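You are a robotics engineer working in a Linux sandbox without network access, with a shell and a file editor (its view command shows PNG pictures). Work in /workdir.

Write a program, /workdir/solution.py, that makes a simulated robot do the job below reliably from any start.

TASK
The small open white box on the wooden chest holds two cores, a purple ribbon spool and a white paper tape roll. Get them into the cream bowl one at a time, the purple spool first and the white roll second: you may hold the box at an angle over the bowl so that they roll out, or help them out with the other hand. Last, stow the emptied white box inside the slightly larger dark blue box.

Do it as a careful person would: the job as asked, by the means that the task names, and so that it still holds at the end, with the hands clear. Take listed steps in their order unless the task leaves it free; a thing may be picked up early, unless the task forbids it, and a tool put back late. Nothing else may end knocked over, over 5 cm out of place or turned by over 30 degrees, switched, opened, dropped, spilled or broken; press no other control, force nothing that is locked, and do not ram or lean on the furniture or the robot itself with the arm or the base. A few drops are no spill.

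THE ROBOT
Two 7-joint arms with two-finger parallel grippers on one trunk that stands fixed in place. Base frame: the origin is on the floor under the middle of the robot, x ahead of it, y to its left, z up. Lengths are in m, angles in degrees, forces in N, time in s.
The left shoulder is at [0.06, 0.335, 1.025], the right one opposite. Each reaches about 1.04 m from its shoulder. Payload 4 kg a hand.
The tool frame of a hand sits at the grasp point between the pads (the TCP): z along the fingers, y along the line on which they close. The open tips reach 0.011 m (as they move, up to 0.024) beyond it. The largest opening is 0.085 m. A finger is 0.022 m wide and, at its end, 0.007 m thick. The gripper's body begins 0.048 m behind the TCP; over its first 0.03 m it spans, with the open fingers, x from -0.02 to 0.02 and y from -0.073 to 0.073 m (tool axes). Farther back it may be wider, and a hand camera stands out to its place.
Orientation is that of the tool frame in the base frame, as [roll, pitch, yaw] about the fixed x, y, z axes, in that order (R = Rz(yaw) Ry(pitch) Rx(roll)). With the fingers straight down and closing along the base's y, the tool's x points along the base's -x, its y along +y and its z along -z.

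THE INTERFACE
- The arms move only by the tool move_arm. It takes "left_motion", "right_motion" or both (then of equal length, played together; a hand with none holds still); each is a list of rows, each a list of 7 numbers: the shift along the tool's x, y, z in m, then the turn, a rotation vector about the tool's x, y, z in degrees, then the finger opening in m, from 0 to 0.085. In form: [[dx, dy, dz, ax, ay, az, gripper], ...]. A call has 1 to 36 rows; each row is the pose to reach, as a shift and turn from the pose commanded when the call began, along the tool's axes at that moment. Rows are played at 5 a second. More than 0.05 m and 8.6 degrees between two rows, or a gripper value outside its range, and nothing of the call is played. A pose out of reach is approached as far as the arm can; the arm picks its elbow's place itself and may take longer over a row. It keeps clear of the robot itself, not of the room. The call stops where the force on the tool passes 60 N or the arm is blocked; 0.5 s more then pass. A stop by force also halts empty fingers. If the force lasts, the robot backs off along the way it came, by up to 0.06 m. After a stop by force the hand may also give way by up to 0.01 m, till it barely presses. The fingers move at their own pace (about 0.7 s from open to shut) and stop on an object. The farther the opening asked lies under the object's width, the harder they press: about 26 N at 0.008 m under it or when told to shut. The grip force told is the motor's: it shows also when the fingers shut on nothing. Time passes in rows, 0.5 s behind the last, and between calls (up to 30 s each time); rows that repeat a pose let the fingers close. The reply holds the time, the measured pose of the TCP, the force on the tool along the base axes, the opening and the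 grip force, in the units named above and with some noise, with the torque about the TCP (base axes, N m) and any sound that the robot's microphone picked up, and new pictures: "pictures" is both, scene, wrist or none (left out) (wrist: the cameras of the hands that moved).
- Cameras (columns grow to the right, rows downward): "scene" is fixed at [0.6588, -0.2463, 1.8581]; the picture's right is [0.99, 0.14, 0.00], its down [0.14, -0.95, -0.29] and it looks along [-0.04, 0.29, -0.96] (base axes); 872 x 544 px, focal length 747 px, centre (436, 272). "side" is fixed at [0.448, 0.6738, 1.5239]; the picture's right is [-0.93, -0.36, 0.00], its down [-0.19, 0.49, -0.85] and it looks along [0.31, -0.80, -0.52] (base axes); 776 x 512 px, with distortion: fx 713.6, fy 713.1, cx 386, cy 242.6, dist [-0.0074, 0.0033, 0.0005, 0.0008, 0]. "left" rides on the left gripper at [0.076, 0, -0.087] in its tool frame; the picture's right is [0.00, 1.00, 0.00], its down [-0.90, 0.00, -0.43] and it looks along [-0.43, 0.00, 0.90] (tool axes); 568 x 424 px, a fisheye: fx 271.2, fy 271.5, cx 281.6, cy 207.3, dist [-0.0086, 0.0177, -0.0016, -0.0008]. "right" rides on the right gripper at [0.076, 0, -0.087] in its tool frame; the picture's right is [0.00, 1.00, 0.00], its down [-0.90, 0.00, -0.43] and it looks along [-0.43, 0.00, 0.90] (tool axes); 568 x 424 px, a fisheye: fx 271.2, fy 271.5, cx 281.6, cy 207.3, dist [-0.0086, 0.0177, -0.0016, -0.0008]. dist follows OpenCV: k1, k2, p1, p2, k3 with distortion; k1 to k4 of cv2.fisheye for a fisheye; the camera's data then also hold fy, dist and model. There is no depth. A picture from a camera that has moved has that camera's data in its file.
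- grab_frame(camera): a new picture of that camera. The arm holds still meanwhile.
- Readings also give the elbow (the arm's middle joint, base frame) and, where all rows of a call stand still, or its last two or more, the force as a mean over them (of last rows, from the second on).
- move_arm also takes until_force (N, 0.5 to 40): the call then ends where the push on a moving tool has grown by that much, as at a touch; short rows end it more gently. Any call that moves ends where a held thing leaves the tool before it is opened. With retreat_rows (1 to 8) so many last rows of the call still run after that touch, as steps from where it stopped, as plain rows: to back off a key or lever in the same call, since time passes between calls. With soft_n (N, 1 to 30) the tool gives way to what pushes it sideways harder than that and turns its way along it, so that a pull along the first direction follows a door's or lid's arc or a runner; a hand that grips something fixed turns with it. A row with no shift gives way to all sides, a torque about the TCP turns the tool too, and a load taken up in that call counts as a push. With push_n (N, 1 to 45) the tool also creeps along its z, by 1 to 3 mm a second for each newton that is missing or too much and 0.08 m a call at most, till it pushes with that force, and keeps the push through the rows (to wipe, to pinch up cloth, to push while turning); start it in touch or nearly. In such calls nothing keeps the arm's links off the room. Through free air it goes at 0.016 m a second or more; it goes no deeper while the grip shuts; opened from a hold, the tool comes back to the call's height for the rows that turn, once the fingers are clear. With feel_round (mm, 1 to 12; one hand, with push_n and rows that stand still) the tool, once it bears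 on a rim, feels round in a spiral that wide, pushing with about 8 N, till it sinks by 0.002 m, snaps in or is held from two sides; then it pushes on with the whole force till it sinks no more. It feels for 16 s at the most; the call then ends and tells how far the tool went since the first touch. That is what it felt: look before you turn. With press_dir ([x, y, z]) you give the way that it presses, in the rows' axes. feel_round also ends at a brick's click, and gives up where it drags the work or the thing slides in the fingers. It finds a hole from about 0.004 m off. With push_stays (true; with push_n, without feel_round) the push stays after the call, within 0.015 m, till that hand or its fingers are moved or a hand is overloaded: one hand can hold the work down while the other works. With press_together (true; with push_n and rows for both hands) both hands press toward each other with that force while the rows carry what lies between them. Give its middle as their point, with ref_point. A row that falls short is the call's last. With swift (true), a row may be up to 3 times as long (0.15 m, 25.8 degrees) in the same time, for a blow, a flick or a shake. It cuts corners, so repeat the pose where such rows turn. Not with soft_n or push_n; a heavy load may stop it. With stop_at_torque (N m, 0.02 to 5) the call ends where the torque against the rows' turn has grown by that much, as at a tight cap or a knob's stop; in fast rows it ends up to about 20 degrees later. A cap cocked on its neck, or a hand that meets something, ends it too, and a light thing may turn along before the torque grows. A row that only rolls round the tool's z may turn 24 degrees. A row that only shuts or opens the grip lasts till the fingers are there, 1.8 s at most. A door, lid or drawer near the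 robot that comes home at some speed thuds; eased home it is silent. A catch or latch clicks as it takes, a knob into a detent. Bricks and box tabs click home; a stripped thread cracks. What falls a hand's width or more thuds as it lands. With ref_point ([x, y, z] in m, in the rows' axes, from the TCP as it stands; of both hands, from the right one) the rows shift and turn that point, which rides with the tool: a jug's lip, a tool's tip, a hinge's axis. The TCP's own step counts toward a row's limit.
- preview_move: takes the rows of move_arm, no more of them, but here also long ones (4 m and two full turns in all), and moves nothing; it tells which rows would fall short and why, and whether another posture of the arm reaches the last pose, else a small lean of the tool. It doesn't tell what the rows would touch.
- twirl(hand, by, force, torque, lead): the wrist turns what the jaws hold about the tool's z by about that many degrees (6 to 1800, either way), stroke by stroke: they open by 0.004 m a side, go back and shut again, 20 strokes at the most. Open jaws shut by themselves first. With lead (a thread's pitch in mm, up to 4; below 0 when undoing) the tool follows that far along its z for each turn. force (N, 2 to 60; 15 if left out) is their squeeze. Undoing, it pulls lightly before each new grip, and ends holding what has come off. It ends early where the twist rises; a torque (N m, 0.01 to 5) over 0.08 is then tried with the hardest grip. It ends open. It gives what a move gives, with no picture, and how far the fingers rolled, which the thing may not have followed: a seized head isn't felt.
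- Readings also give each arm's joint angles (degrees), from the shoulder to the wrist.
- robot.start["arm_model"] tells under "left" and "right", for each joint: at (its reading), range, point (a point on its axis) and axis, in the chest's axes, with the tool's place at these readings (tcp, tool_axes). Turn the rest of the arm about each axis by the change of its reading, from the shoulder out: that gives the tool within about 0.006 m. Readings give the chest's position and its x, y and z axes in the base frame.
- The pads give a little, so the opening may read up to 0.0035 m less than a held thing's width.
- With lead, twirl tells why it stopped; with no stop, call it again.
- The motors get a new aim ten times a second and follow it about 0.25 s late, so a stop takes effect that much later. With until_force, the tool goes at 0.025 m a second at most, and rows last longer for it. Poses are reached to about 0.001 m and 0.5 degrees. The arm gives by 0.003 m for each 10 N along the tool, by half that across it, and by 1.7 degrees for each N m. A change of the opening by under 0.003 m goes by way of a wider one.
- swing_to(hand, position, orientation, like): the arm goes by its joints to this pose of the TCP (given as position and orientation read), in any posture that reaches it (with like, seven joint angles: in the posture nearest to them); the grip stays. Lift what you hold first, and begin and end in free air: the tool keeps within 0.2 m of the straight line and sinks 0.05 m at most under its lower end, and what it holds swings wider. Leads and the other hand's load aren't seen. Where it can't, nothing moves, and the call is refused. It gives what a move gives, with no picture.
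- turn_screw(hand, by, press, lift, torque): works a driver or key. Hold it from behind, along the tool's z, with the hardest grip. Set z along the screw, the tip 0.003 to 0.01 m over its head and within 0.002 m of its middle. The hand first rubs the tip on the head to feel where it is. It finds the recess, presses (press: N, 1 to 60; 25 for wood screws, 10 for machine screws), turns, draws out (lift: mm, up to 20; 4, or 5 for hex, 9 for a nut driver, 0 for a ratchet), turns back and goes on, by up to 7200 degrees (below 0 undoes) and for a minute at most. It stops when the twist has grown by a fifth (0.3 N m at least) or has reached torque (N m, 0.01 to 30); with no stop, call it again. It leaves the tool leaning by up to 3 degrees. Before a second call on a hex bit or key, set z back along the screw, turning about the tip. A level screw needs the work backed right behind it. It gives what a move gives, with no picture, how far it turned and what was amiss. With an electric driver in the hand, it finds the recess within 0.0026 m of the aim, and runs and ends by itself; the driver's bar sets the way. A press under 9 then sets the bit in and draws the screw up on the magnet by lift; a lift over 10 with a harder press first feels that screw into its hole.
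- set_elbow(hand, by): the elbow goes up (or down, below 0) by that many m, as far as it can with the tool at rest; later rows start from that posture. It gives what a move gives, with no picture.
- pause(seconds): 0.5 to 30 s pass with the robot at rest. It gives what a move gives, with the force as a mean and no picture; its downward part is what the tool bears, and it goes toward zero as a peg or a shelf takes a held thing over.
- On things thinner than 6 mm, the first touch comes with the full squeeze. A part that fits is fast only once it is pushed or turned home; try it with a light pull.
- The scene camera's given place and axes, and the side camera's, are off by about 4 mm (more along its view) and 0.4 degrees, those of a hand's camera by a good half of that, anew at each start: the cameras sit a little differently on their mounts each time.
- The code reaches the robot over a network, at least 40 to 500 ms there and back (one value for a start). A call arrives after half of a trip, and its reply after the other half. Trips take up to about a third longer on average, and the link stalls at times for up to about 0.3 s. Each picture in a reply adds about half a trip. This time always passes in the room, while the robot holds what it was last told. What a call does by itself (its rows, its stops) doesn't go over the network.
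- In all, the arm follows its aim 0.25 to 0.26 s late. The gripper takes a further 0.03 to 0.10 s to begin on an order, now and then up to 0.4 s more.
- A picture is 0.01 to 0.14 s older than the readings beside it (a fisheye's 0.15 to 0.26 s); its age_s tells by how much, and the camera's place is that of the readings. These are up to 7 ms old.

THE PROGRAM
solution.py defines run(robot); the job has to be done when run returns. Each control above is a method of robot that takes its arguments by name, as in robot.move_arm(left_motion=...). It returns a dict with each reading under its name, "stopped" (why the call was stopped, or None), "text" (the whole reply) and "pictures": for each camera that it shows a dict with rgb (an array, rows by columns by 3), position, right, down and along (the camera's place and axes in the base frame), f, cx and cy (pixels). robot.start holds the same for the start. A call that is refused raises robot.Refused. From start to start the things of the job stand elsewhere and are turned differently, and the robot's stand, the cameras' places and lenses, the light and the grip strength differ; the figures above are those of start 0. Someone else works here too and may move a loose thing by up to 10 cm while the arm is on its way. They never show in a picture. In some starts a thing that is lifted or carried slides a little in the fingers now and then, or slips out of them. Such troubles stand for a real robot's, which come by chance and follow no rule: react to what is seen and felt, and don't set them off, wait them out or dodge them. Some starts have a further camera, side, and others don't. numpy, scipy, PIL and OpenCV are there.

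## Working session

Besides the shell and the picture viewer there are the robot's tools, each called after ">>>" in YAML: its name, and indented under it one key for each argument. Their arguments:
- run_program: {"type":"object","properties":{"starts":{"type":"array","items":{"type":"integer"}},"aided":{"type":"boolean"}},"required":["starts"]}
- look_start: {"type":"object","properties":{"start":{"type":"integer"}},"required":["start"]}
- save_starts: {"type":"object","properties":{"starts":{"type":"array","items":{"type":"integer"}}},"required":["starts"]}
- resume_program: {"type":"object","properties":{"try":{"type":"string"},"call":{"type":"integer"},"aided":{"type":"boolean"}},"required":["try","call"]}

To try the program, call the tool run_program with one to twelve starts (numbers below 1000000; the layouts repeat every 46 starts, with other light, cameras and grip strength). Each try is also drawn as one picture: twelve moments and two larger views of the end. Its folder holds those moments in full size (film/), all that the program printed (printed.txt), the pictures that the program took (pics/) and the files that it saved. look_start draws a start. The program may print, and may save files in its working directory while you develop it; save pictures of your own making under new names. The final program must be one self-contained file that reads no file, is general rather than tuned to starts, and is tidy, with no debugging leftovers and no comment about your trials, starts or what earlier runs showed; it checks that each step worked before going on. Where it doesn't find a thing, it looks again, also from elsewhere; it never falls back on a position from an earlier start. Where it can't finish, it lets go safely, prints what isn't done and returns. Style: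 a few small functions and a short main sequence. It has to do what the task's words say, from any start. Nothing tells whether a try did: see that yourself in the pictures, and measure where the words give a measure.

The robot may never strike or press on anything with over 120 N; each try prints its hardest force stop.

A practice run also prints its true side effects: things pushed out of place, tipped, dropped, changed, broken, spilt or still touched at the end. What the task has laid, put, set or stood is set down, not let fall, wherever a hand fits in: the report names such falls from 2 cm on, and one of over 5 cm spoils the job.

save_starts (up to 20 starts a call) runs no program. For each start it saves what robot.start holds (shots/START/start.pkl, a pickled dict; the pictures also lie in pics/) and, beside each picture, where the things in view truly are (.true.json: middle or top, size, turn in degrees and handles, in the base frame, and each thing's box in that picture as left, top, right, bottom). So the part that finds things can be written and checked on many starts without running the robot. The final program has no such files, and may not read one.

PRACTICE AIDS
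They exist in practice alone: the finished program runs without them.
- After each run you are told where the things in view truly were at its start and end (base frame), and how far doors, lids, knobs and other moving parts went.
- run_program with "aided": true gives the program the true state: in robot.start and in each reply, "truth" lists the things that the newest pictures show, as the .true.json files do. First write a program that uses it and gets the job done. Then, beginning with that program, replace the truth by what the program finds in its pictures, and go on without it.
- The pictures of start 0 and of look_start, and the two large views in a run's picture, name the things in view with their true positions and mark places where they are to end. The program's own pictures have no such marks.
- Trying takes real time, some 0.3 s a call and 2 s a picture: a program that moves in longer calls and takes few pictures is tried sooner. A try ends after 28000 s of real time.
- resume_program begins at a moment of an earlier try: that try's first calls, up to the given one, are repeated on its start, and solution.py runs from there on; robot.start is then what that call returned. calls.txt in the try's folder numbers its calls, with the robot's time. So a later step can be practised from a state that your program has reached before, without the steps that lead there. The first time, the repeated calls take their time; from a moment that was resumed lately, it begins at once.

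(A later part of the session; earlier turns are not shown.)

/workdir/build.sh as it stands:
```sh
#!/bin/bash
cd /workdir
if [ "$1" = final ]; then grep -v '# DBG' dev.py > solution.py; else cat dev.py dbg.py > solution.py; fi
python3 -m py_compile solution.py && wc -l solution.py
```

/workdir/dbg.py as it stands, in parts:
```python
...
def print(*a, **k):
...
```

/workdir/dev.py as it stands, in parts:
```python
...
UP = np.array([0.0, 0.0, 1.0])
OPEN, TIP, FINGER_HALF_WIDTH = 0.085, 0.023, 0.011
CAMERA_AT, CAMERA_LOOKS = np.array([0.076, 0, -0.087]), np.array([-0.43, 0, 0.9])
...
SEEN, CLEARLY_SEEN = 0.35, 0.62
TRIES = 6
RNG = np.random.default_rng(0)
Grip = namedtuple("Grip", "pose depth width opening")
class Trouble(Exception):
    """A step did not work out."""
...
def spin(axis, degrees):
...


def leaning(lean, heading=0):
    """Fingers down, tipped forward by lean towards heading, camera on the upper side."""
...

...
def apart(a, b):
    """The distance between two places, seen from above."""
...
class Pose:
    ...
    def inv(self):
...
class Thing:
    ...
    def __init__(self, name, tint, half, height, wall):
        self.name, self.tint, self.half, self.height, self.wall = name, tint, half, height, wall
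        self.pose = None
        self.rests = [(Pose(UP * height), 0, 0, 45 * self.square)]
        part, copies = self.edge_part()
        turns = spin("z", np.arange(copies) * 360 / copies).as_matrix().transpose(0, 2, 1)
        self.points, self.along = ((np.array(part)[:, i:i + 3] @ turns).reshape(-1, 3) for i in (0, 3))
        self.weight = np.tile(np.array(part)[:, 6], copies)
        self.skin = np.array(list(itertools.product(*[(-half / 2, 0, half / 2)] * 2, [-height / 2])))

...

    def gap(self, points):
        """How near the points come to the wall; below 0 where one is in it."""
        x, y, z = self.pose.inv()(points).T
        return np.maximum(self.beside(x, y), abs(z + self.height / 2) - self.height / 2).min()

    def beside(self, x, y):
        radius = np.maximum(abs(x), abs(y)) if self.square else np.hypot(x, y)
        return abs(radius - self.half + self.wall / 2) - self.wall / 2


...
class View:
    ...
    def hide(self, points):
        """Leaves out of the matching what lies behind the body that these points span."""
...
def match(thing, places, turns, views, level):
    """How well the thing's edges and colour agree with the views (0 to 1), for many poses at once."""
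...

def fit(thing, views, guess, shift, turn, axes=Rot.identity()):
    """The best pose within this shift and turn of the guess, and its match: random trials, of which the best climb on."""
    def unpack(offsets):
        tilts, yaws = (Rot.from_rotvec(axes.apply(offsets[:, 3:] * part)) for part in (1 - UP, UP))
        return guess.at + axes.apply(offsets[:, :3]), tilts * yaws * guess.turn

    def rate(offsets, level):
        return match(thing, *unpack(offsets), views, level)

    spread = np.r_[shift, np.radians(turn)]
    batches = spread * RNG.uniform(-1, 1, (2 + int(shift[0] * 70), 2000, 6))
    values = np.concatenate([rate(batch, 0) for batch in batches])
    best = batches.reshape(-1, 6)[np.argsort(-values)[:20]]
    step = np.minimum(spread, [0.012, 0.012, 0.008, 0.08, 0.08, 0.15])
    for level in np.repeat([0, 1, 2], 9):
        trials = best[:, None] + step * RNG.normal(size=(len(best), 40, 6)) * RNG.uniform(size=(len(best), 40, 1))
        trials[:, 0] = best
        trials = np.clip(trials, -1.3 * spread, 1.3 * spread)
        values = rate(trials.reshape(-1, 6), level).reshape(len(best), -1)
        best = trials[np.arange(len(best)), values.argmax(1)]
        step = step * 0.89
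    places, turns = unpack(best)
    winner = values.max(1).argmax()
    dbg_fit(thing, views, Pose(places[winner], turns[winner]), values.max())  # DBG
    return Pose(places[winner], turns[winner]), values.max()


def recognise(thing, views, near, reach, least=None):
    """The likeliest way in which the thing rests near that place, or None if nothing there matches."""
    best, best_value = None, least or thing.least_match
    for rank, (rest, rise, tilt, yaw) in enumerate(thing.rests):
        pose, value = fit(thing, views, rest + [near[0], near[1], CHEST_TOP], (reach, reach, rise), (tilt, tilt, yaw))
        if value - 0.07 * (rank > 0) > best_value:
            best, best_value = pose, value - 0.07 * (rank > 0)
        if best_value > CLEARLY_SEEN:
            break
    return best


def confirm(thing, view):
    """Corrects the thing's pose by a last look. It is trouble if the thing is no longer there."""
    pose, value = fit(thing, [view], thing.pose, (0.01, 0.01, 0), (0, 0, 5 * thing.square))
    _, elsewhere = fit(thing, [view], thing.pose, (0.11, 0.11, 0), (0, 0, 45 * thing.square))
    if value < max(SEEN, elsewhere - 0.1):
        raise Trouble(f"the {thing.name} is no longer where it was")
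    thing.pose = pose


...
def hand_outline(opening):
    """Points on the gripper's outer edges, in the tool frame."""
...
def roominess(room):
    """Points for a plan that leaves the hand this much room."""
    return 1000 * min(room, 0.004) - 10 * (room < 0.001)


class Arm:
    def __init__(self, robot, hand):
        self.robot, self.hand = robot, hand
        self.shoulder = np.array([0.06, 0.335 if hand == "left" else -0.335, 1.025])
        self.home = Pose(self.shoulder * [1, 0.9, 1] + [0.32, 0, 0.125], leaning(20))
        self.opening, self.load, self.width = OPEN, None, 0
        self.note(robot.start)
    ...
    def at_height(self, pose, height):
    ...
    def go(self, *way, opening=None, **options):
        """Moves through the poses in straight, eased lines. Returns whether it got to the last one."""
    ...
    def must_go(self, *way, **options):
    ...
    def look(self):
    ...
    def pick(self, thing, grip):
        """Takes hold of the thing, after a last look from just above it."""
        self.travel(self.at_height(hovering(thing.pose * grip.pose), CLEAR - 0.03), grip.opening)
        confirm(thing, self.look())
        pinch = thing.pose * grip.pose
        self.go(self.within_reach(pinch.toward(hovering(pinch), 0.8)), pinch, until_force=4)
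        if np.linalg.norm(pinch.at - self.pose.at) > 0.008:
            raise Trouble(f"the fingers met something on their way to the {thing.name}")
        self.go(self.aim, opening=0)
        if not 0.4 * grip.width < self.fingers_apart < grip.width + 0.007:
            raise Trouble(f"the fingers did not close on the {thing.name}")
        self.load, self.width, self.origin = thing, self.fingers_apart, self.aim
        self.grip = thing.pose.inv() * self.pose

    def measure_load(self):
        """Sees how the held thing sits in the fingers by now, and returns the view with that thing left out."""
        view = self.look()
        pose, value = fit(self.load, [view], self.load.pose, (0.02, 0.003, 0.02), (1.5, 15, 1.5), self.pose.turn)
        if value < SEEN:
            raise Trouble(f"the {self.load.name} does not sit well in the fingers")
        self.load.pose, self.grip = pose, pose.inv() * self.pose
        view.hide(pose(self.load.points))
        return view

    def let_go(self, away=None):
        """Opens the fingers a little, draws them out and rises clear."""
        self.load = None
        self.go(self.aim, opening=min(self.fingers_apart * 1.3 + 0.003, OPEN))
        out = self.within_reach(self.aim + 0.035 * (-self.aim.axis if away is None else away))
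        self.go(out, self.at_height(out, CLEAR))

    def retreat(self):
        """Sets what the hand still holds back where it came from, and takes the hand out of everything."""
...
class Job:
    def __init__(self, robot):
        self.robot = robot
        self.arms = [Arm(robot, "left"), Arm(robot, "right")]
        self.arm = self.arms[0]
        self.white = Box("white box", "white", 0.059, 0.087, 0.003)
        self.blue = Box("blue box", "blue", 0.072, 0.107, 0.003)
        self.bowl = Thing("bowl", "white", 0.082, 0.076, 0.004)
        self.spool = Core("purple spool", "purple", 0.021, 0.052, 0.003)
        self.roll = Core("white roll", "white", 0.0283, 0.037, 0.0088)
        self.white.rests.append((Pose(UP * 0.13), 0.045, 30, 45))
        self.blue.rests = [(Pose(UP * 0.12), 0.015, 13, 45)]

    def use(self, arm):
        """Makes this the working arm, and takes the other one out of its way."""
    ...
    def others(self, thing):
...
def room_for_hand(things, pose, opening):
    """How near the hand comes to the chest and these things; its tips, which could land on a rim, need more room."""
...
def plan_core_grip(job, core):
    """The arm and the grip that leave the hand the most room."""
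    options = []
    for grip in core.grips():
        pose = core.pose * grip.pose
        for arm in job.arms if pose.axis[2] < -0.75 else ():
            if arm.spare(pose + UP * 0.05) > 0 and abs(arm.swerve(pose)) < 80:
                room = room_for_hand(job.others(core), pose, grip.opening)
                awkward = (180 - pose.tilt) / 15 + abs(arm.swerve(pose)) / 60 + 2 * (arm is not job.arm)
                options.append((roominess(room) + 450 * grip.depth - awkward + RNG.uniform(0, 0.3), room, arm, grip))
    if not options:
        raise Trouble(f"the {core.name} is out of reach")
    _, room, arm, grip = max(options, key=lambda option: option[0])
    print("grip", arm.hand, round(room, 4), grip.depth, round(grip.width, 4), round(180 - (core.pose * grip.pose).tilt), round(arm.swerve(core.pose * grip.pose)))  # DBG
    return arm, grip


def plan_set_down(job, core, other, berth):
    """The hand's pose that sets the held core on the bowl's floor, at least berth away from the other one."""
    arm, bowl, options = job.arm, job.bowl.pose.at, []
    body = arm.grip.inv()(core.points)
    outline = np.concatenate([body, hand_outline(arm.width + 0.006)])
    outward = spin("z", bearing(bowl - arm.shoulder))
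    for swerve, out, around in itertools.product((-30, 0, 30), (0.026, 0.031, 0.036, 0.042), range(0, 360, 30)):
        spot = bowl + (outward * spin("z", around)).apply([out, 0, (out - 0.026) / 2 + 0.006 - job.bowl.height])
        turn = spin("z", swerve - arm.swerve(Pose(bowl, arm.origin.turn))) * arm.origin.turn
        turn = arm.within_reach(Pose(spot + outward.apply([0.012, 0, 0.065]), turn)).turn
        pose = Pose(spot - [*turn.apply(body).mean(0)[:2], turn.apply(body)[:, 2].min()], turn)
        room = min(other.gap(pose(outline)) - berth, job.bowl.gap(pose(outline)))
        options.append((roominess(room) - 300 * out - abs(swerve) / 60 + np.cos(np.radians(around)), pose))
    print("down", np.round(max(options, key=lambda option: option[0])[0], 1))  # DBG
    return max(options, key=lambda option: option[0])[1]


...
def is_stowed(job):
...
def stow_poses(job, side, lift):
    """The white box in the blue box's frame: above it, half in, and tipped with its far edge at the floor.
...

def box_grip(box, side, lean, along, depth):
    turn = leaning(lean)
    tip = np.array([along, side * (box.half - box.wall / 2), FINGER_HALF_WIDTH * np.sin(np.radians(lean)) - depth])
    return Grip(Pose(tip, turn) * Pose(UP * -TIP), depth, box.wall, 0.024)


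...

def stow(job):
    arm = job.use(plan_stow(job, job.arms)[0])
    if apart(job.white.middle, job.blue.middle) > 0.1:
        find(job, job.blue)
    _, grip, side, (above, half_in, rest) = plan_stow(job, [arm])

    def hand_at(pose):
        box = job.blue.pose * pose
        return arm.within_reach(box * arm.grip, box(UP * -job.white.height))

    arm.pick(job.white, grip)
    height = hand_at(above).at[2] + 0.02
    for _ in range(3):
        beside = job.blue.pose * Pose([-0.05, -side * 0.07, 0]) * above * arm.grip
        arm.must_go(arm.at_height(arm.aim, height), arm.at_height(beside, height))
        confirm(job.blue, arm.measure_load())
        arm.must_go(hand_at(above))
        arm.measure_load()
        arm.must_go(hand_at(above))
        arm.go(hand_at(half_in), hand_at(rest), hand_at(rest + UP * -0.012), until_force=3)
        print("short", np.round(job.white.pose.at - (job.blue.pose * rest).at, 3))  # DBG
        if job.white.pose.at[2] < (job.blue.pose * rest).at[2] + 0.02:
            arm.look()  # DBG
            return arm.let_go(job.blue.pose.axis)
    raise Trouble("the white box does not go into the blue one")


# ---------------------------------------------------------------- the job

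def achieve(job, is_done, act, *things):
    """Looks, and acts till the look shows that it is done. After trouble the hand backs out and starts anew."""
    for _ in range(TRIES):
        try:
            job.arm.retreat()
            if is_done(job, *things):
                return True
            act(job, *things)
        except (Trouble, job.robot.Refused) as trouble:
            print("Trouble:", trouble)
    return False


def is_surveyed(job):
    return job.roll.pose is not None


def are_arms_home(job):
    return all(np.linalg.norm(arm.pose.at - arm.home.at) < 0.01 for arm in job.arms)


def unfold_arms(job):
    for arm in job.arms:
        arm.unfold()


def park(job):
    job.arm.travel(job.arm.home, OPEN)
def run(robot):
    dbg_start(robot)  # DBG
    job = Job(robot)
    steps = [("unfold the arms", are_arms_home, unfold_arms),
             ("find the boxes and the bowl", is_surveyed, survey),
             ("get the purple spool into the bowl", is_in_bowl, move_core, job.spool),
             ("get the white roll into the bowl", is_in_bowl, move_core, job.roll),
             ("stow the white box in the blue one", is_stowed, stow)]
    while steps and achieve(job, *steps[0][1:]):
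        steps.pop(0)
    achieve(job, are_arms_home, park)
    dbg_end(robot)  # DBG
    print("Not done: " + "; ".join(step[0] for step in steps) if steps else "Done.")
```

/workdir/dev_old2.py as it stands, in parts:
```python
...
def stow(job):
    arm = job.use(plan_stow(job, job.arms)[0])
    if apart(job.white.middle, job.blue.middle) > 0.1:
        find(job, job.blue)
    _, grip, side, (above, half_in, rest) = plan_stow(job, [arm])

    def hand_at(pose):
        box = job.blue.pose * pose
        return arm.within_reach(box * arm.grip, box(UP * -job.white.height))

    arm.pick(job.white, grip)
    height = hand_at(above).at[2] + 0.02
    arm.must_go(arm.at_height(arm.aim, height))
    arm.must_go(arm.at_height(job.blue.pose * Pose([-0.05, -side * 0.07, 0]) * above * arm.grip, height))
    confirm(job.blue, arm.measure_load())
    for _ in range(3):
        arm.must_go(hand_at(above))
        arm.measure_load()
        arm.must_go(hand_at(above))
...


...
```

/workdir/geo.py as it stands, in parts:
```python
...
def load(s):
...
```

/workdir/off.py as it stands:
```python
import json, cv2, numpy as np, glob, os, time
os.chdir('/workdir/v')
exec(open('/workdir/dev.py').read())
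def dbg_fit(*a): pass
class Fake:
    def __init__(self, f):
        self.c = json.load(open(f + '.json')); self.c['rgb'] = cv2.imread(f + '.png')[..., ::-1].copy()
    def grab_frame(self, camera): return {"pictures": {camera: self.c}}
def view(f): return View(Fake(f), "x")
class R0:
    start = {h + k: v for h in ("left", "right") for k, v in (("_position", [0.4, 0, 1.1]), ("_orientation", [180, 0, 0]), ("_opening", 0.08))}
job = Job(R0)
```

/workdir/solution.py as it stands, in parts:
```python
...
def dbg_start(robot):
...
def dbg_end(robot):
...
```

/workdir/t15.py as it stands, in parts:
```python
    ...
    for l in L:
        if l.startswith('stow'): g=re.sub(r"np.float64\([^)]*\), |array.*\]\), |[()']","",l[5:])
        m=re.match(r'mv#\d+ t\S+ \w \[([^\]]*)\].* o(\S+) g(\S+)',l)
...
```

```bash
cd /workdir; cat runs/01[2358]_*/log.txt runs/02[01]_*/log.txt | grep 'measure_load' | awk '{print $5}' | sort | head -20 | tr '\n' ' '; echo; cat > t17.py <<'E'
exec(open('/workdir/off.py').read())
arm=job.arms[1]
g=box_grip(job.white,1,25,0,0.032)
for n in (85,88,91,94,97,100):
    v=view(f'/workdir/runs/022_start92/pics/{n:03d}_right')
    c=v.camera; R=np.array([c['right'],c['down'],c['along']]).T
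    T=np.array([[0,1,0],[-0.9,0,-0.43],[-0.43,0,0.9]]).T; T=T/np.linalg.norm(T,axis=0)
    turn=Rot.from_matrix(R@T.T); pose=Pose(np.array(c['position'])-turn.apply(CAMERA_AT),turn)
    outline=hand_outline(0.003)
    for side,(back,front) in itertools.product((1,-1),((-0.03,TIP),(-0.06,-0.015))):
        v.hide(pose(outline[(outline[:,1]*side>=0)&(outline[:,2]>back)&(outline[:,2]<=front)]))
    guess=pose*g.pose.inv()
    for sh,tu in (((0.02,0.003,0.02),(1.5,15,1.5)),((0.03,0.01,0.03),(10,15,5))):
        p,val=fit(job.white,[v],guess,sh,tu,pose.turn)
        print(n,round(val,2),np.round(p.at-guess.at,3),round((guess.inv()*p).tilt),end=' | ')
    print()
E
python3 t17.py
```

```text
v0.50 v0.50 v0.50 v0.51 v0.51 v0.53 v0.54 v0.54 v0.54 v0.55 v0.55 v0.55 v0.56 v0.56 v0.56 v0.56 v0.56 v0.56 v0.56 v0.57 
85 0.69 [ 0.004  0.001 -0.005] 0 | 85 0.7 [ 0.004  0.001 -0.005] 1 | 
88 0.44 [ 0.     0.001 -0.025] 1 | 88 0.66 [ 0.004  0.002 -0.037] 10 | 
91 0.35 [-0.011 -0.     0.009] 13 | 91 0.65 [ 0.004  0.002 -0.036] 9 | 
94 0.39 [-0.     0.002 -0.029] 16 | 94 0.65 [ 0.004  0.002 -0.036] 9 | 
97 0.43 [ 0.001  0.001 -0.026] 1 | 97 0.64 [ 0.003  0.002 -0.035] 9 | 
100 0.41 [-0.006  0.001 -0.009] 15 | 100 0.64 [ 0.004  0.001 -0.034] 8 | 
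```

```bash
cd /workdir; python3 - <<'E'
s=open('dev.py').read()
def rep(a,b):
    global s
    assert s.count(a)==1,(s.count(a),a)
    s=s.replace(a,b)
rep('TRIES = 6','TRIES = 9')
rep('''        self.pose = None
        self.rests = [(Pose(UP * height)''','''        self.pose, self.snags = None, []
        self.rests = [(Pose(UP * height)''')
rep('''        """How near the points come to the wall; below 0 where one is in it."""
        x, y, z = self.pose.inv()(points).T
        return np.maximum(self.beside(x, y), abs(z + self.height / 2) - self.height / 2).min()

    def beside(self, x, y):
        radius = np.maximum(abs(x), abs(y)) if self.square else np.hypot(x, y)
        return abs(radius - self.half + self.wall / 2) - self.wall / 2
''','''        """How near the points come to the wall, from the side of the lowest one; below 0 where they go through it."""
        x, y, z = self.pose.inv()(points).T
        out = (np.maximum(abs(x), abs(y)) if self.square else np.hypot(x, y)) - self.half + self.wall / 2
        beside = out * np.sign(out[points[:, 2].argmin()]) - self.wall / 2
        return np.maximum(beside, abs(z + self.height / 2) - self.height / 2).min()
''')
rep('''    def beside(self, x, y):
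        return np.hypot(x, y) - self.half

''','')
rep('''def confirm(thing, view):
    """Corrects the thing's pose by a last look. It is trouble if the thing is no longer there."""
    pose, value = fit(thing, [view], thing.pose, (0.01, 0.01, 0), (0, 0, 5 * thing.square))
    _, elsewhere = fit(thing, [view], thing.pose, (0.11, 0.11, 0), (0, 0, 45 * thing.square))
    if value''','''def confirm(thing, view, near=(0.01, 0.01, 0, 0, 0, 5), far=(0.11, 0.11, 0, 0, 0, 45), axes=Rot.identity()):
    """Corrects the thing's pose within the near bounds. It is trouble if it is not there, or more likely farther off."""
    (pose, value), (_, elsewhere) = (fit(thing, [view], thing.pose, bounds, axes) for bounds in (near, far))
    if value''')
rep('''def fit(thing, views, guess, shift, turn, axes=Rot.identity()):
    """The best pose within this shift and turn of the guess, and its match: random trials, of which the best climb on."""''',
'''def fit(thing, views, guess, bounds, axes=Rot.identity()):
    """The best pose within bounds (three shifts, three turns) of the guess, and its match.

    Of many random trials the best climb on, from blurred edges to sharp ones.
    """''')
rep('''    spread = np.r_[shift, np.radians(turn)]
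    batches = spread * RNG.uniform(-1, 1, (2 + int(shift[0] * 70), 2000, 6))''','''    spread = np.r_[bounds[:3], np.radians(bounds[3:])]
    batches = spread * RNG.uniform(-1, 1, (2 + int(bounds[0] * 70), 2000, 6))''')
rep('''(reach, reach, rise), (tilt, tilt, yaw))''','''(reach, reach, rise, tilt, tilt, yaw))''')
rep('''        confirm(thing, self.look())
        pinch = thing.pose * grip.pose
''','''        confirm(thing, self.look(), (0.01, 0.01, 0, 0, 0, 5 * thing.square))
        pinch = thing.pose * grip.pose
''')
rep('''> 0.008:
            raise Trouble(f"the fingers met''','''> 0.008:
            thing.snags.append(pinch.at)
            raise Trouble(f"the fingers met''')
rep('''        pose, value = fit(self.load, [view], self.load.pose, (0.02, 0.003, 0.02), (1.5, 15, 1.5), self.pose.turn)
        if value < SEEN:
            raise Trouble(f"the {self.load.name} does not sit well in the fingers")
        self.load.pose, self.grip = pose, pose.inv() * self.pose
        view.hide(pose(self.load.points))
''','''        confirm(self.load, view, (0.02, 0.003, 0.02, 1.5, 15, 1.5), (0.035, 0.01, 0.035, 10, 20, 5), self.pose.turn)
        self.grip = self.load.pose.inv() * self.pose
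        view.hide(self.load.pose(self.load.points))
''')
rep('''        """Opens the fingers a little, draws them out and rises clear."""
        self.load = None
        self.go(self.aim, opening=min(self.fingers_apart * 1.3 + 0.003, OPEN))
''','''        """Opens shut fingers a little, draws them out and rises clear."""
        self.load = None
        self.go(self.aim, opening=self.opening or min(self.fingers_apart * 1.3 + 0.003, OPEN))
''')
rep('''        self.blue.rests = [(Pose(UP * 0.12), 0.015, 13, 45)]
''','''        self.blue.rests = [(Pose(UP * 0.12), 0.015, 13, 45)]
        self.blue_place = None
''')
rep('''                awkward = (180 - pose.tilt) / 15 + abs(arm.swerve(pose)) / 60 + 2 * (arm is not job.arm)
                options.append((roominess(room) + 450 * grip.depth - awkward + RNG.uniform(0, 0.3), room, arm, grip))
    if not options:
        raise Trouble(f"the {core.name} is out of reach")
    _, room, arm, grip = max(options, key=lambda option: option[0])
''','''                awkward = (180 - pose.tilt) / 15 + abs(arm.swerve(pose)) / 60 + 2 * (arm is not job.arm)
                if room > -0.003:
                    options.append((roominess(room) + 450 * grip.depth - awkward + RNG.uniform(0, 0.3), arm, grip))
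    arm, grip = best_of(options, f"no hand can get hold of the {core.name}")
    room = room_for_hand(job.others(core), core.pose * grip.pose, grip.opening)  # DBG
''')
rep('''    print("down", np.round(max(options, key=lambda option: option[0])[0], 1))  # DBG
    return max(options, key=lambda option: option[0])[1]
''','''    print("down", np.round(max(options, key=lambda option: option[0])[0], 1))  # DBG
    return max(options, key=lambda option: option[0])[1]
''')
rep('''    return 1000 * min(room, 0.004) - 10 * (room < 0.001)
''','''    return 1000 * min(room, 0.004) - 10 * (room < 0.001)


def best_of(options, complaint):
    """Of these (points, ...) tuples the one with the most points, without them."""
    if not options:
        raise Trouble(complaint)
    return max(options, key=lambda option: option[0])[1:]
''')
a=s.index('def box_grip('); b=s.index('def stow(job)')
s=s[:a]+'''def side_on(arm, box):
    """The box's poses, a quarter turn apart, at which two walls run about in the arm's line; and how far off they are."""
    for pose in (box.pose * Pose(turn=spin("z", 90 * quarter)) for quarter in range(4)):
        swerve = abs(arm.swerve(pose * Pose(turn=leaning(0))))
        if swerve < 65:
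            yield pose, swerve


def wall_grips(job, arm, box, opening):
    """The grips on the box's side walls that the arm reaches: points, the box's pose, the side and the grip."""
    outline = hand_outline(opening)
    halves = [outline[outline[:, 1] * side > 0] for side in (1, -1)]
    ways = (1, -1), range(10, 66, 3), np.arange(-0.015, 0.021, 0.005), (0.032, 0.028, 0.024, 0.02)
    for (pose, swerve), side, lean, along, depth in itertools.product(side_on(arm, box), *ways):
        tip = [along, side * (box.half - box.wall / 2), FINGER_HALF_WIDTH * np.sin(np.radians(lean)) - depth]
        grip = Grip(Pose(tip, leaning(lean)) * Pose(UP * -TIP), depth, box.wall, opening)
        pinch = pose * grip.pose
        if arm.spare(pinch + UP * 0.05) > 0:
            room = min(thing.gap(pinch(half)) for half in halves for thing in (job.white, job.blue, job.bowl))
            snags = sum(apart(pinch.at, snag) < 0.045 for snag in job.white.snags)
            awkward = lean / 12 + swerve / 80 + 40 * abs(along) + 12 * snags
            yield roominess(room) + 450 * depth - awkward, pose, side, grip


def plan_stow(job, arms):
    """The arm, the grip and the way into the blue box that leave the most room and reach to spare."""
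    options, slim = [], hand_outline(0.005)
    for arm in arms:
        grips = wall_grips(job, arm, job.white, 0.024)
        for (points, start, side, grip), (goal, swerve) in itertools.product(grips, side_on(arm, job.blue)):
            spare, _, last = (arm.spare(goal * pose * grip.pose) for pose in stow_poses(job, side, 0))
            if min(spare + 0.03, last) > 0:
                ways = ((lift, stow_poses(job, side, lift)) for lift in np.arange(0, 1, 0.002))
                lift, way = next(way for way in ways if job.blue.gap((goal * way[1][-1] * grip.pose)(slim)) > 0.0005)
                points += 150 * min(spare, 0.012) - 250 * lift - swerve / 80
                options.append((points, arm, grip, side, way, start, goal))
    arm, grip, side, way, job.white.pose, job.blue.pose = best_of(options, "the boxes are out of reach")
    print("stow", arm.hand, side, round(180 - grip.pose.tilt), np.round(grip.pose(UP * TIP), 3), grip.depth, round(way[-1].at[2], 4), round(arm.swerve(job.white.pose * grip.pose)), round(arm.swerve(job.blue.pose * grip.pose)))  # DBG
    return arm, grip, side, way


'''+s[b:]
rep('''        arm.must_go(arm.at_height(arm.aim, height), arm.at_height(beside, height))
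        confirm(job.blue, arm.measure_load())
''','''        arm.must_go(arm.at_height(arm.aim, height))
        arm.must_go(arm.at_height(beside, height))
        confirm(job.blue, arm.measure_load())
        job.blue_place = job.blue_place or job.blue.pose
''')
rep('''    raise Trouble("the white box does not go into the blue one")
''','''    raise Trouble("the white box does not go into the blue one")


def way_back(job):
    """The shift and turn on the chest that take the blue box back to where it stood before the stowing."""
    now, then = job.blue.pose, job.blue_place or job.blue.pose
    twist = ((then.turn * now.turn.inv()).as_rotvec(degrees=True)[2] + 45) % 90 - 45
    start, goal = (pose(UP * -job.blue.height / 2) * (1 - UP) for pose in (now, then))
    return Pose(goal, spin("z", twist)) * Pose(-start)


def is_in_place(job):
    """Whether the blue box, which can shift as the white one settles in it, is about where it stood."""
    if not is_stowed(job):
        raise Trouble("the white box is not seen in the blue one")
    back = way_back(job)
    print("back", np.round(back(job.blue.middle) - job.blue.middle, 3), np.round(back.turn.as_rotvec(degrees=True)[2]))  # DBG
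    return apart(back(job.blue.middle), job.blue.middle) < 0.028 and back.turn.magnitude() < np.radians(17)


def slide_back(job):
    """Takes a wall of each box between the fingers and slides both back."""
    back = way_back(job)
    options = [(points - (arm is not job.arm), arm, pose * grip.pose, grip)
               for arm in job.arms for points, pose, _, grip in wall_grips(job, arm, job.blue, 0.06)
               if arm.spare(back * pose * grip.pose + UP * 0.02) > 0]
    arm, pinch, grip = best_of(options, "the blue box is out of reach")
    print("slide", arm.hand, round(180 - grip.pose.tilt), np.round(grip.pose(UP * TIP), 3), round(max(o[0] for o in options), 1))  # DBG
    job.use(arm).pick(job.white, grip._replace(pose=job.white.pose.inv() * pinch, width=2 * grip.width))
    arm.go(back * arm.aim, until_force=10)
    arm.let_go(UP)
''')
rep('''    for _ in range(TRIES):
        try:
            job.arm.retreat()
            if is_done(job, *things):
                return True
            act(job, *things)
''','''    for tries_left in reversed(range(TRIES)):
        try:
            job.arm.retreat()
            if is_done(job, *things):
                return True
            if tries_left:
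                act(job, *things)
''')
rep('''is_stowed, stow)]''','''is_stowed, stow),
             ("leave the blue box in its place", is_in_place, slide_back)]''')
open('dev.py','w').write(s)
E
cat t5.py t6.py; grep -n 'fit(' dev.py
```

```text
exec(open('/workdir/off.py').read())
job.white.pose = Pose([0.69, 0.05, 0.937]); job.bowl.pose = Pose([0.70,-0.13,0.926]); job.blue.pose=Pose([0.95,0,0.965], spin("z",30))
for wx, wy in ((0.69,0.05),(0.64,0.15)):
    job.white.pose = Pose([wx, wy, 0.937])
    job.spool.pose = Pose([wx+.027, wy+.027, 0.906]); job.roll.pose = Pose([wx-.022, wy-.022, 0.891])
    t=time.time(); arm, grip = plan_core_grip(job, job.spool); print(time.time()-t, (job.spool.pose*grip.pose).at)
    arm.grip = grip.pose; arm.origin = job.spool.pose*grip.pose; arm.width=grip.width
    t=time.time(); d = plan_set_down(job, job.spool, job.roll, 0.005); job.spool.pose = d*grip.pose.inv(); print(time.time()-t, job.spool.middle-job.bowl.pose.at, job.spool.pose.tilt, arm.swerve(d))
    t=time.time(); arm, grip = plan_core_grip(job, job.roll); print(time.time()-t, (job.roll.pose*grip.pose).at)
    arm.grip = grip.pose; arm.origin = job.roll.pose*grip.pose; arm.width=grip.width
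    t=time.time(); d = plan_set_down(job, job.roll, job.spool, 0.005); job.roll.pose = d*grip.pose.inv(); print(time.time()-t, job.roll.middle-job.bowl.pose.at, job.roll.pose.tilt, arm.swerve(d))
    print("  gap", np.round(job.spool.gap(job.roll.pose(job.roll.points)),4), arm.spare(d))
import sys; sys.path.insert(0,'/workdir')
import geo, os
os.chdir('/workdir'); T = [geo.load(s)[1] for s in range(36)]
exec(open('/workdir/off.py').read())
def P(t, thing, tilt=False):
    return Pose(t['centre'], spin('z', t['yaw'])) * Pose(UP*thing.height/2)
for s in range(36):
    t = T[s]
    job.white.pose = P(t['small white gift box'], job.white); job.bowl.pose = P(t['scrap bowl'], job.bowl); job.blue.pose = P(t['small blue gift box'], job.blue)
    print(s, np.round(job.blue.pose.at,2), t['small blue gift box']['tilt'], end=' '); t0=time.time()
    try: plan_stow(job, job.arms)
    except Trouble as e: print(e)
print(time.time()-t0)
256:def fit(thing, views, guess, bounds, axes=Rot.identity()):
282:    dbg_fit(thing, views, Pose(places[winner], turns[winner]), values.max())  # DBG
290:        pose, value = fit(thing, views, rest + [near[0], near[1], CHEST_TOP], (reach, reach, rise, tilt, tilt, yaw))
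300:    (pose, value), (_, elsewhere) = (fit(thing, [view], thing.pose, bounds, axes) for bounds in (near, far))
```

```bash
cd /workdir; python3 t5.py; python3 t6.py | cut -c1-110
```

```text
grip left 0.0013 0.026 0.0068 18 38
0.5124204158782959 [0.71877622 0.05923033 0.9018743 ]
down -2.8
0.0347445011138916 [ 0.02103424 -0.01528269 -0.04163454] 6.9999999999999725 1.2440392948360568
grip left 0.001 0.022 0.0122 0 25
0.7451119422912598 [0.668      0.05020062 0.892     ]
down -8.3
0.07134652137756348 [-0.02912434  0.02116065 -0.04020314] 13.999999999999973 -30.70453955010487
  gap 0.01 0.011556832327635602
grip left 0.0013 0.026 0.0068 18 31
0.6055986881256104 [0.66877622 0.15923033 0.9018743 ]
down -2.8
0.03435683250427246 [ 0.02103424 -0.01528269 -0.04163454] 6.9999999999999725 1.2440392948360568
grip left 0.001 0.022 0.0122 0 18
0.7420566082000732 [0.618      0.15020062 0.892     ]
down -8.3
0.07157325744628906 [-0.02912434  0.02116065 -0.04020314] 13.999999999999973 -30.70453955010487
  gap 0.01 0.011556832327635602
0 [ 0.84 -0.08  0.96] 5 stow right 1 31 [-0.005  0.057 -0.026] 0.032 -0.0051 -41 28
1 [0.85 0.04 0.96] 3 stow left 1 37 [ 0.     0.057 -0.025] 0.032 -0.0051 17 -8
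2 [ 0.95 -0.01  0.96] 3 stow right 1 49 [ 0.     0.057 -0.016] 0.024 -0.0051 -38 5
3 [ 0.9  -0.06  0.97] 11 stow right 1 43 [ 0.     0.057 -0.024] 0.032 -0.0051 -39 21
4 [ 0.92 -0.04  0.96] 2 stow right 1 49 [ 0.     0.057 -0.016] 0.024 -0.0051 -38 28
5 [ 0.85 -0.06  0.96] 2 stow right -1 37 [ 0.    -0.057 -0.025] 0.032 -0.0051 -34 -40
6 [0.88 0.04 0.96] 2 stow left -1 43 [ 0.005 -0.057 -0.024] 0.032 -0.0051 27 -32
7 [0.96 0.01 0.96] 1 stow right -1 52 [ 0.    -0.057 -0.011] 0.02 -0.0051 -35 -14
8 [ 0.86 -0.08  0.96] 4 stow right 1 34 [ 0.     0.057 -0.026] 0.032 -0.0051 -38 17
9 [ 0.89 -0.07  0.96] 5 stow right 1 43 [ 0.005  0.057 -0.024] 0.032 -0.0051 -41 -5
10 [0.92 0.06 0.96] 1 stow left -1 43 [ 0.    -0.057 -0.024] 0.032 -0.0051 27 -6
11 [0.95 0.02 0.96] 1 stow left -1 49 [ 0.    -0.057 -0.016] 0.024 -0.0051 23 -13
12 [ 0.91 -0.08  0.98] 14 stow right -1 43 [ 0.    -0.057 -0.024] 0.032 -0.0051 -30 -9
13 [ 0.87 -0.    0.96] 2 stow right 1 40 [ 0.     0.057 -0.025] 0.032 -0.0051 -41 5
14 [0.89 0.04 0.96] 1 stow left -1 43 [ 0.005 -0.057 -0.024] 0.032 -0.0051 27 3
15 [0.85 0.05 0.96] 3 stow left 1 34 [ 0.     0.057 -0.026] 0.032 -0.0051 17 24
16 [0.89 0.09 0.96] 3 stow left 1 40 [ 0.     0.057 -0.025] 0.032 -0.0051 12 21
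17 [0.9  0.01 0.98] 13 stow left -1 46 [ 0.    -0.057 -0.024] 0.032 -0.0051 23 -6
18 [0.89 0.03 0.96] 5 stow left 1 43 [ 0.005  0.057 -0.024] 0.032 -0.0051 13 4
19 [ 0.86 -0.02  0.96] 2 stow left 1 40 [ 0.     0.057 -0.025] 0.032 -0.0051 17 15
20 [ 0.92 -0.05  0.96] 2 stow right 1 43 [ 0.     0.057 -0.024] 0.032 -0.0051 -38 19
21 [ 0.87 -0.11  0.96] 3 stow right -1 34 [ 0.    -0.057 -0.026] 0.032 -0.0051 -30 -17
22 [0.99 0.02 0.96] 3 stow left 1 55 [-0.01   0.057 -0.011] 0.02 -0.0031 16 11
23 [ 0.89 -0.05  0.96] 6 stow right -1 40 [ 0.    -0.057 -0.025] 0.032 -0.0051 -32 -14
24 [ 0.83 -0.1   0.96] 3 stow right 1 31 [ 0.     0.057 -0.026] 0.032 -0.0051 -38 29
25 [ 0.87 -0.09  0.96] 4 stow right 1 37 [ 0.     0.057 -0.025] 0.032 -0.0051 -38 25
26 [ 0.85 -0.1   0.97] 13 stow right 1 34 [ 0.     0.057 -0.026] 0.032 -0.0051 -38 2
27 [ 0.95 -0.04  0.96] 1 stow right 1 49 [ 0.     0.057 -0.016] 0.024 -0.0051 -41 18
28 [ 0.85 -0.01  0.96] 3 stow right -1 37 [ 0.    -0.057 -0.025] 0.032 -0.0051 -37 -8
29 [ 0.91 -0.06  0.96] 3 stow right 1 43 [ 0.     0.057 -0.024] 0.032 -0.0051 -38 7
30 [ 0.91 -0.01  0.96] 3 stow left -1 46 [ 0.    -0.057 -0.024] 0.032 -0.0051 27 -4
31 [ 0.85 -0.03  0.97] 12 stow right 1 37 [ 0.     0.057 -0.025] 0.032 -0.0051 -41 2
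32 [0.9  0.04 0.96] 2 stow right -1 49 [ 0.    -0.057 -0.016] 0.024 -0.0051 -32 0
33 [ 0.86 -0.12  0.96] 3 stow right -1 34 [ 0.    -0.057 -0.026] 0.032 -0.0051 -30 -34
34 [0.9  0.03 0.96] 2 stow left 1 43 [ 0.     0.057 -0.024] 0.032 -0.0051 17 29
35 [0.94 0.08 0.97] 6 stow left -1 49 [ 0.    -0.057 -0.016] 0.024 -0.0051 23 -19
1.6337487697601318
```

```bash
cd /workdir; sed 's#/workdir/dev.py#/workdir/dev_old3.py#' off.py > off_old.py; sed 's#off.py#off_old.py#' t6.py > t6o.py; python3 t6o.py | sed 's/np.float64//' | cut -c1-120 | head -24
```

```text
0 [ 0.84 -0.08  0.96] 5 stow ('right', 1, 31, (-0.0049999999999999975), 0.032, array([0.0134, 0.0078, 0.    ]), 37)
1 [0.85 0.04 0.96] 3 stow ('left', 1, 37, (3.469446951953614e-18), 0.032, array([0.0141, 0.0071, 0.    ]), 22)
2 [ 0.95 -0.01  0.96] 3 stow ('right', 1, 55, (0.020000000000000004), 0.032, array([0.0012, 0.0039, 0.002 ]), 34)
3 [ 0.9  -0.06  0.97] 11 stow ('right', 1, 46, (0.0050000000000000044), 0.032, array([0.0233, 0.0042, 0.    ]), 35)
4 [ 0.92 -0.04  0.96] 2 stow ('right', 1, 52, (0.015000000000000006), 0.032, array([0.0124, 0.0039, 0.    ]), 34)
5 [ 0.85 -0.06  0.96] 2 stow ('right', -1, 37, (3.469446951953614e-18), 0.032, array([0.0135, 0.0071, 0.    ]), 42)
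6 [0.88 0.04 0.96] 2 stow ('left', -1, 43, (0.0050000000000000044), 0.032, array([0.0146, 0.0057, 0.    ]), 35)
7 [0.96 0.01 0.96] 1 stow ('left', 1, 58, (0.020000000000000004), 0.028, array([0.0037, 0.0033, 0.    ]), 24)
8 [ 0.86 -0.08  0.96] 4 stow ('right', 1, 34, (3.469446951953614e-18), 0.032, array([0.0126, 0.0092, 0.    ]), 34)
9 [ 0.89 -0.07  0.96] 5 stow ('right', 1, 43, (0.0050000000000000044), 0.032, array([0.0167, 0.0057, 0.    ]), 37)
10 [0.92 0.06 0.96] 1 stow ('left', -1, 46, (0.0050000000000000044), 0.032, array([0.0143, 0.0042, 0.    ]), 22)
11 [0.95 0.02 0.96] 1 stow ('left', -1, 55, (0.020000000000000004), 0.032, array([0.0057, 0.0039, 0.002 ]), 18)
12 [ 0.91 -0.08  0.98] 14 stow ('right', -1, 46, (0.0050000000000000044), 0.032, array([0.0233, 0.0042, 0.    ]), 34)
13 [ 0.87 -0.    0.96] 2 stow ('right', 1, 40, (3.469446951953614e-18), 0.032, array([0.0148, 0.0049, 0.    ]), 37)
14 [0.89 0.04 0.96] 1 stow ('left', -1, 43, (0.0050000000000000044), 0.032, array([0.0104, 0.0057, 0.    ]), 22)
15 [0.85 0.05 0.96] 3 stow ('left', 1, 34, (3.469446951953614e-18), 0.032, array([0.0128, 0.0092, 0.    ]), 27)
16 [0.89 0.09 0.96] 3 stow ('left', 1, 40, (3.469446951953614e-18), 0.032, array([0.0183, 0.0049, 0.    ]), 24)
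17 [0.9  0.01 0.98] 13 stow ('left', -1, 49, (0.010000000000000005), 0.032, array([0.0192, 0.0042, 0.    ]), 18)
18 [0.89 0.03 0.96] 5 stow ('left', 1, 43, (0.0050000000000000044), 0.032, array([0.0169, 0.0057, 0.    ]), 18)
19 [ 0.86 -0.02  0.96] 2 stow ('left', 1, 40, (3.469446951953614e-18), 0.032, array([0.0116, 0.0049, 0.    ]), 22)
20 [ 0.92 -0.05  0.96] 2 stow ('right', 1, 46, (0.0050000000000000044), 0.032, array([0.0133, 0.0042, 0.    ]), 34)
21 [ 0.87 -0.11  0.96] 3 stow ('right', -1, 34, (3.469446951953614e-18), 0.032, array([0.0167, 0.0092, 0.    ]), 34)
22 [0.99 0.02 0.96] 3 stow ('left', 1, 61, (0.015000000000000006), 0.02, array([-0.0065,  0.0039,  0.    ]), 20)
23 [ 0.89 -0.05  0.96] 6 stow ('right', -1, 40, (3.469446951953614e-18), 0.032, array([0.012 , 0.0049, 0.    ]), 35)
```

```bash
cd /workdir; python3 - <<'E'
s=open('dev.py').read()
def rep(a,b):
    global s
    assert s.count(a)==1,(s.count(a),a)
    s=s.replace(a,b)
rep('''    halves = [outline[outline[:, 1] * side > 0] for side in (1, -1)]
''','''    finger = np.sign(outline[:, 1]) * (outline[:, 2] > -0.07)
    parts = [outline[finger == which] for which in (-1, 0, 1)]
''')
rep('''thing.gap(pinch(half)) for half in halves for''','''thing.gap(pinch(part)) for part in parts for''')
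open('dev.py','w').write(s)
E
python3 t6.py | cut -c1-110 | head -24
```

```text
0 [ 0.84 -0.08  0.96] 5 stow right 1 31 [-0.005  0.057 -0.026] 0.032 -0.0051 -41 28
1 [0.85 0.04 0.96] 3 stow left 1 37 [ 0.     0.057 -0.025] 0.032 -0.0051 17 -8
2 [ 0.95 -0.01  0.96] 3 stow right 1 49 [ 0.01   0.057 -0.024] 0.032 -0.0031 -38 5
3 [ 0.9  -0.06  0.97] 11 stow right 1 46 [ 0.005  0.057 -0.024] 0.032 -0.0051 -39 21
4 [ 0.92 -0.04  0.96] 2 stow right 1 49 [ 0.01   0.057 -0.024] 0.032 -0.0031 -38 28
5 [ 0.85 -0.06  0.96] 2 stow right -1 37 [ 0.    -0.057 -0.025] 0.032 -0.0051 -34 -40
6 [0.88 0.04 0.96] 2 stow left -1 43 [ 0.005 -0.057 -0.024] 0.032 -0.0051 27 -32
7 [0.96 0.01 0.96] 1 stow left 1 55 [ 0.01   0.057 -0.015] 0.024 0.0009 12 21
8 [ 0.86 -0.08  0.96] 4 stow right 1 34 [ 0.     0.057 -0.026] 0.032 -0.0051 -38 17
9 [ 0.89 -0.07  0.96] 5 stow right 1 43 [ 0.005  0.057 -0.024] 0.032 -0.0051 -41 -5
10 [0.92 0.06 0.96] 1 stow left -1 46 [ 0.005 -0.057 -0.024] 0.032 -0.0051 27 -6
11 [0.95 0.02 0.96] 1 stow left -1 52 [ 0.015 -0.057 -0.023] 0.032 0.0029 23 -13
12 [ 0.91 -0.08  0.98] 14 stow right -1 46 [ 0.005 -0.057 -0.024] 0.032 -0.0051 -30 -9
13 [ 0.87 -0.    0.96] 2 stow right 1 40 [ 0.     0.057 -0.025] 0.032 -0.0051 -41 5
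14 [0.89 0.04 0.96] 1 stow left -1 43 [ 0.005 -0.057 -0.024] 0.032 -0.0051 27 3
15 [0.85 0.05 0.96] 3 stow left 1 34 [ 0.     0.057 -0.026] 0.032 -0.0051 17 24
16 [0.89 0.09 0.96] 3 stow left 1 40 [ 0.     0.057 -0.025] 0.032 -0.0051 12 21
17 [0.9  0.01 0.98] 13 stow left -1 46 [ 0.005 -0.057 -0.024] 0.032 -0.0051 23 -6
18 [0.89 0.03 0.96] 5 stow left 1 43 [ 0.005  0.057 -0.024] 0.032 -0.0051 13 4
19 [ 0.86 -0.02  0.96] 2 stow left 1 40 [ 0.     0.057 -0.025] 0.032 -0.0051 17 15
20 [ 0.92 -0.05  0.96] 2 stow right 1 46 [ 0.005  0.057 -0.024] 0.032 -0.0051 -38 19
21 [ 0.87 -0.11  0.96] 3 stow right -1 34 [ 0.    -0.057 -0.026] 0.032 -0.0051 -30 -17
22 [0.99 0.02 0.96] 3 stow left 1 58 [ 0.005  0.057 -0.011] 0.02 0.0029 16 10
23 [ 0.89 -0.05  0.96] 6 stow right -1 40 [ 0.    -0.057 -0.025] 0.032 -0.0051 -32 -14
```

```bash
cd /workdir; python3 - <<'E'
s=open('dev.py').read()
def rep(a,b):
    global s
    assert s.count(a)==1,(s.count(a),a)
    s=s.replace(a,b)
rep('''    def gap(self, points):
        """How near the points come to the wall, from the side of the lowest one; below 0 where they go through it."""
''','''    def gap(self, points, astride=False):
        """How near the points come to the wall. Unless astride of it, all are to be on the side of the lowest one."""
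''')
rep('''        beside = out * np.sign(out[points[:, 2].argmin()]) - self.wall / 2
''','''        beside = out * np.sign(out if astride else out[points[:, 2].argmin()]) - self.wall / 2
''')
rep('''    outline = hand_outline(opening)
    finger = np.sign(outline[:, 1]) * (outline[:, 2] > -0.07)
    parts = [outline[finger == which] for which in (-1, 0, 1)]
''','')
rep('''            room = min(thing.gap(pinch(part)) for part in parts for thing in (job.white, job.blue, job.bowl))
''','''            room = min(thing.gap(pinch(hand_outline(opening)), True) for thing in (job.white, job.blue, job.bowl))
''')
rep('''(slim)) > 0.0005)''','''(slim), True) > 0.0005)''')
open('dev.py','w').write(s)
E
python3 t6.py | cut -c1-110 | sed -n '3p;5p;8p;12p;23p;28p;37p'; ./build.sh; cat >> solution.py <<'E'

def run(robot):
    dbg_start(robot)
    job = Job(robot)
    job.arm = job.arms[1]
    job.blue_place = Pose([0.922, -0.037, 0.908], spin("z", -130)) * Pose(UP * 0.0535)
    job.blue.pose = job.blue_place; job.white.pose = Pose([0.9, -0.04, 0.95]); job.bowl.pose = Pose([0.684, -0.122, 0.926])
    print("Result", achieve(job, is_in_place, slide_back))
    dbg_end(robot)
E
```

```text
2 [ 0.95 -0.01  0.96] 3 stow right 1 55 [ 0.02   0.057 -0.023] 0.032 -0.0031 -37 5
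4 [ 0.92 -0.04  0.96] 2 stow right 1 52 [ 0.015  0.057 -0.023] 0.032 -0.0051 -37 28
7 [0.96 0.01 0.96] 1 stow left 1 58 [ 0.02   0.057 -0.019] 0.028 -0.0051 11 21
11 [0.95 0.02 0.96] 1 stow left -1 55 [ 0.02  -0.057 -0.023] 0.032 -0.0031 23 -13
22 [0.99 0.02 0.96] 3 stow left 1 61 [ 0.015  0.057 -0.01 ] 0.02 -0.0051 16 10
27 [ 0.95 -0.04  0.96] 1 stow right 1 55 [ 0.02   0.057 -0.023] 0.032 -0.0031 -40 18
0.8475220203399658
840 solution.py
```

>>> resume_program:
  try: "024_start96"
  call: 76
  aided: true

```text
start 96: the program ran to its end; ended at 268 s after 30 calls; force stops 0; side effects: none; picture: runs/025_start96/film.png
truly, at the start (base frame, m): purple ribbon spool middle [0.667, 0.077, 0.88], turned 180.0 degrees; scrap bowl middle [0.694, -0.123, 0.888], turned -3.0 degrees; white tape roll middle [0.618, 0.028, 0.872], turned 180.0 degrees; small white gift box middle [0.64, 0.05, 0.894], turned 180.0 degrees; small blue gift box middle [0.922, -0.037, 0.908], turned -130.0 degrees; heat press power key middle [0.618, 0.25, 0.88], slid to -0.0 (shut 0.0, open 0.002)
truly, at the end (base frame, m): purple ribbon spool middle [0.704, -0.14, 0.88], turned -136.0 degrees; scrap bowl middle [0.684, -0.122, 0.888], turned -3.0 degrees; white tape roll middle [0.658, -0.12, 0.872], turned 171.0 degrees; small white gift box middle [0.934, -0.043, 0.91], turned -134.0 degrees; small blue gift box middle [0.928, -0.044, 0.908], turned -132.0 degrees; iron cord middle [0.956, -0.161, 0.865]; iron plug middle [1.088, -0.2, 0.98], turned -90.0 degrees; heat press plug middle [1.088, 0.12, 0.98], turned -90.0 degrees; heat press cord middle [0.949, 0.181, 0.866]; heat press power key middle [0.618, 0.25, 0.88], slid to -0.0 (shut 0.0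, open 0.002); top paper chest drawer middle [0.735, 0.02, 0.731], slid to 0.0 (shut 0.0, open 0.453); red wrapping cloth middle [0.705, -0.402, 0.863], its own corners [[0.544, -0.236, 0.862], [0.54, -0.54, 0.866], [0.846, -0.557, 0.864], [0.852, -0.252, 0.863]], 100% lying open; felted pressing board middle [0.703, -0.4, 0.856], turned -90.0 degrees
truly, parts that move: heat press power key slides from 0 (shut) to 2 (open) mm: -0 at the start, -0 to -0 on the way, -0 at the end; top paper chest drawer slides from 0 (shut) to 453 (open) mm: 0 at the start, 0 to 0 on the way, 0 at the end; second paper chest drawer slides from 0 (shut) to 453 (open) mm: 0 at the start, 0 to 0 on the way, 0 at the end
#26 Result True
```

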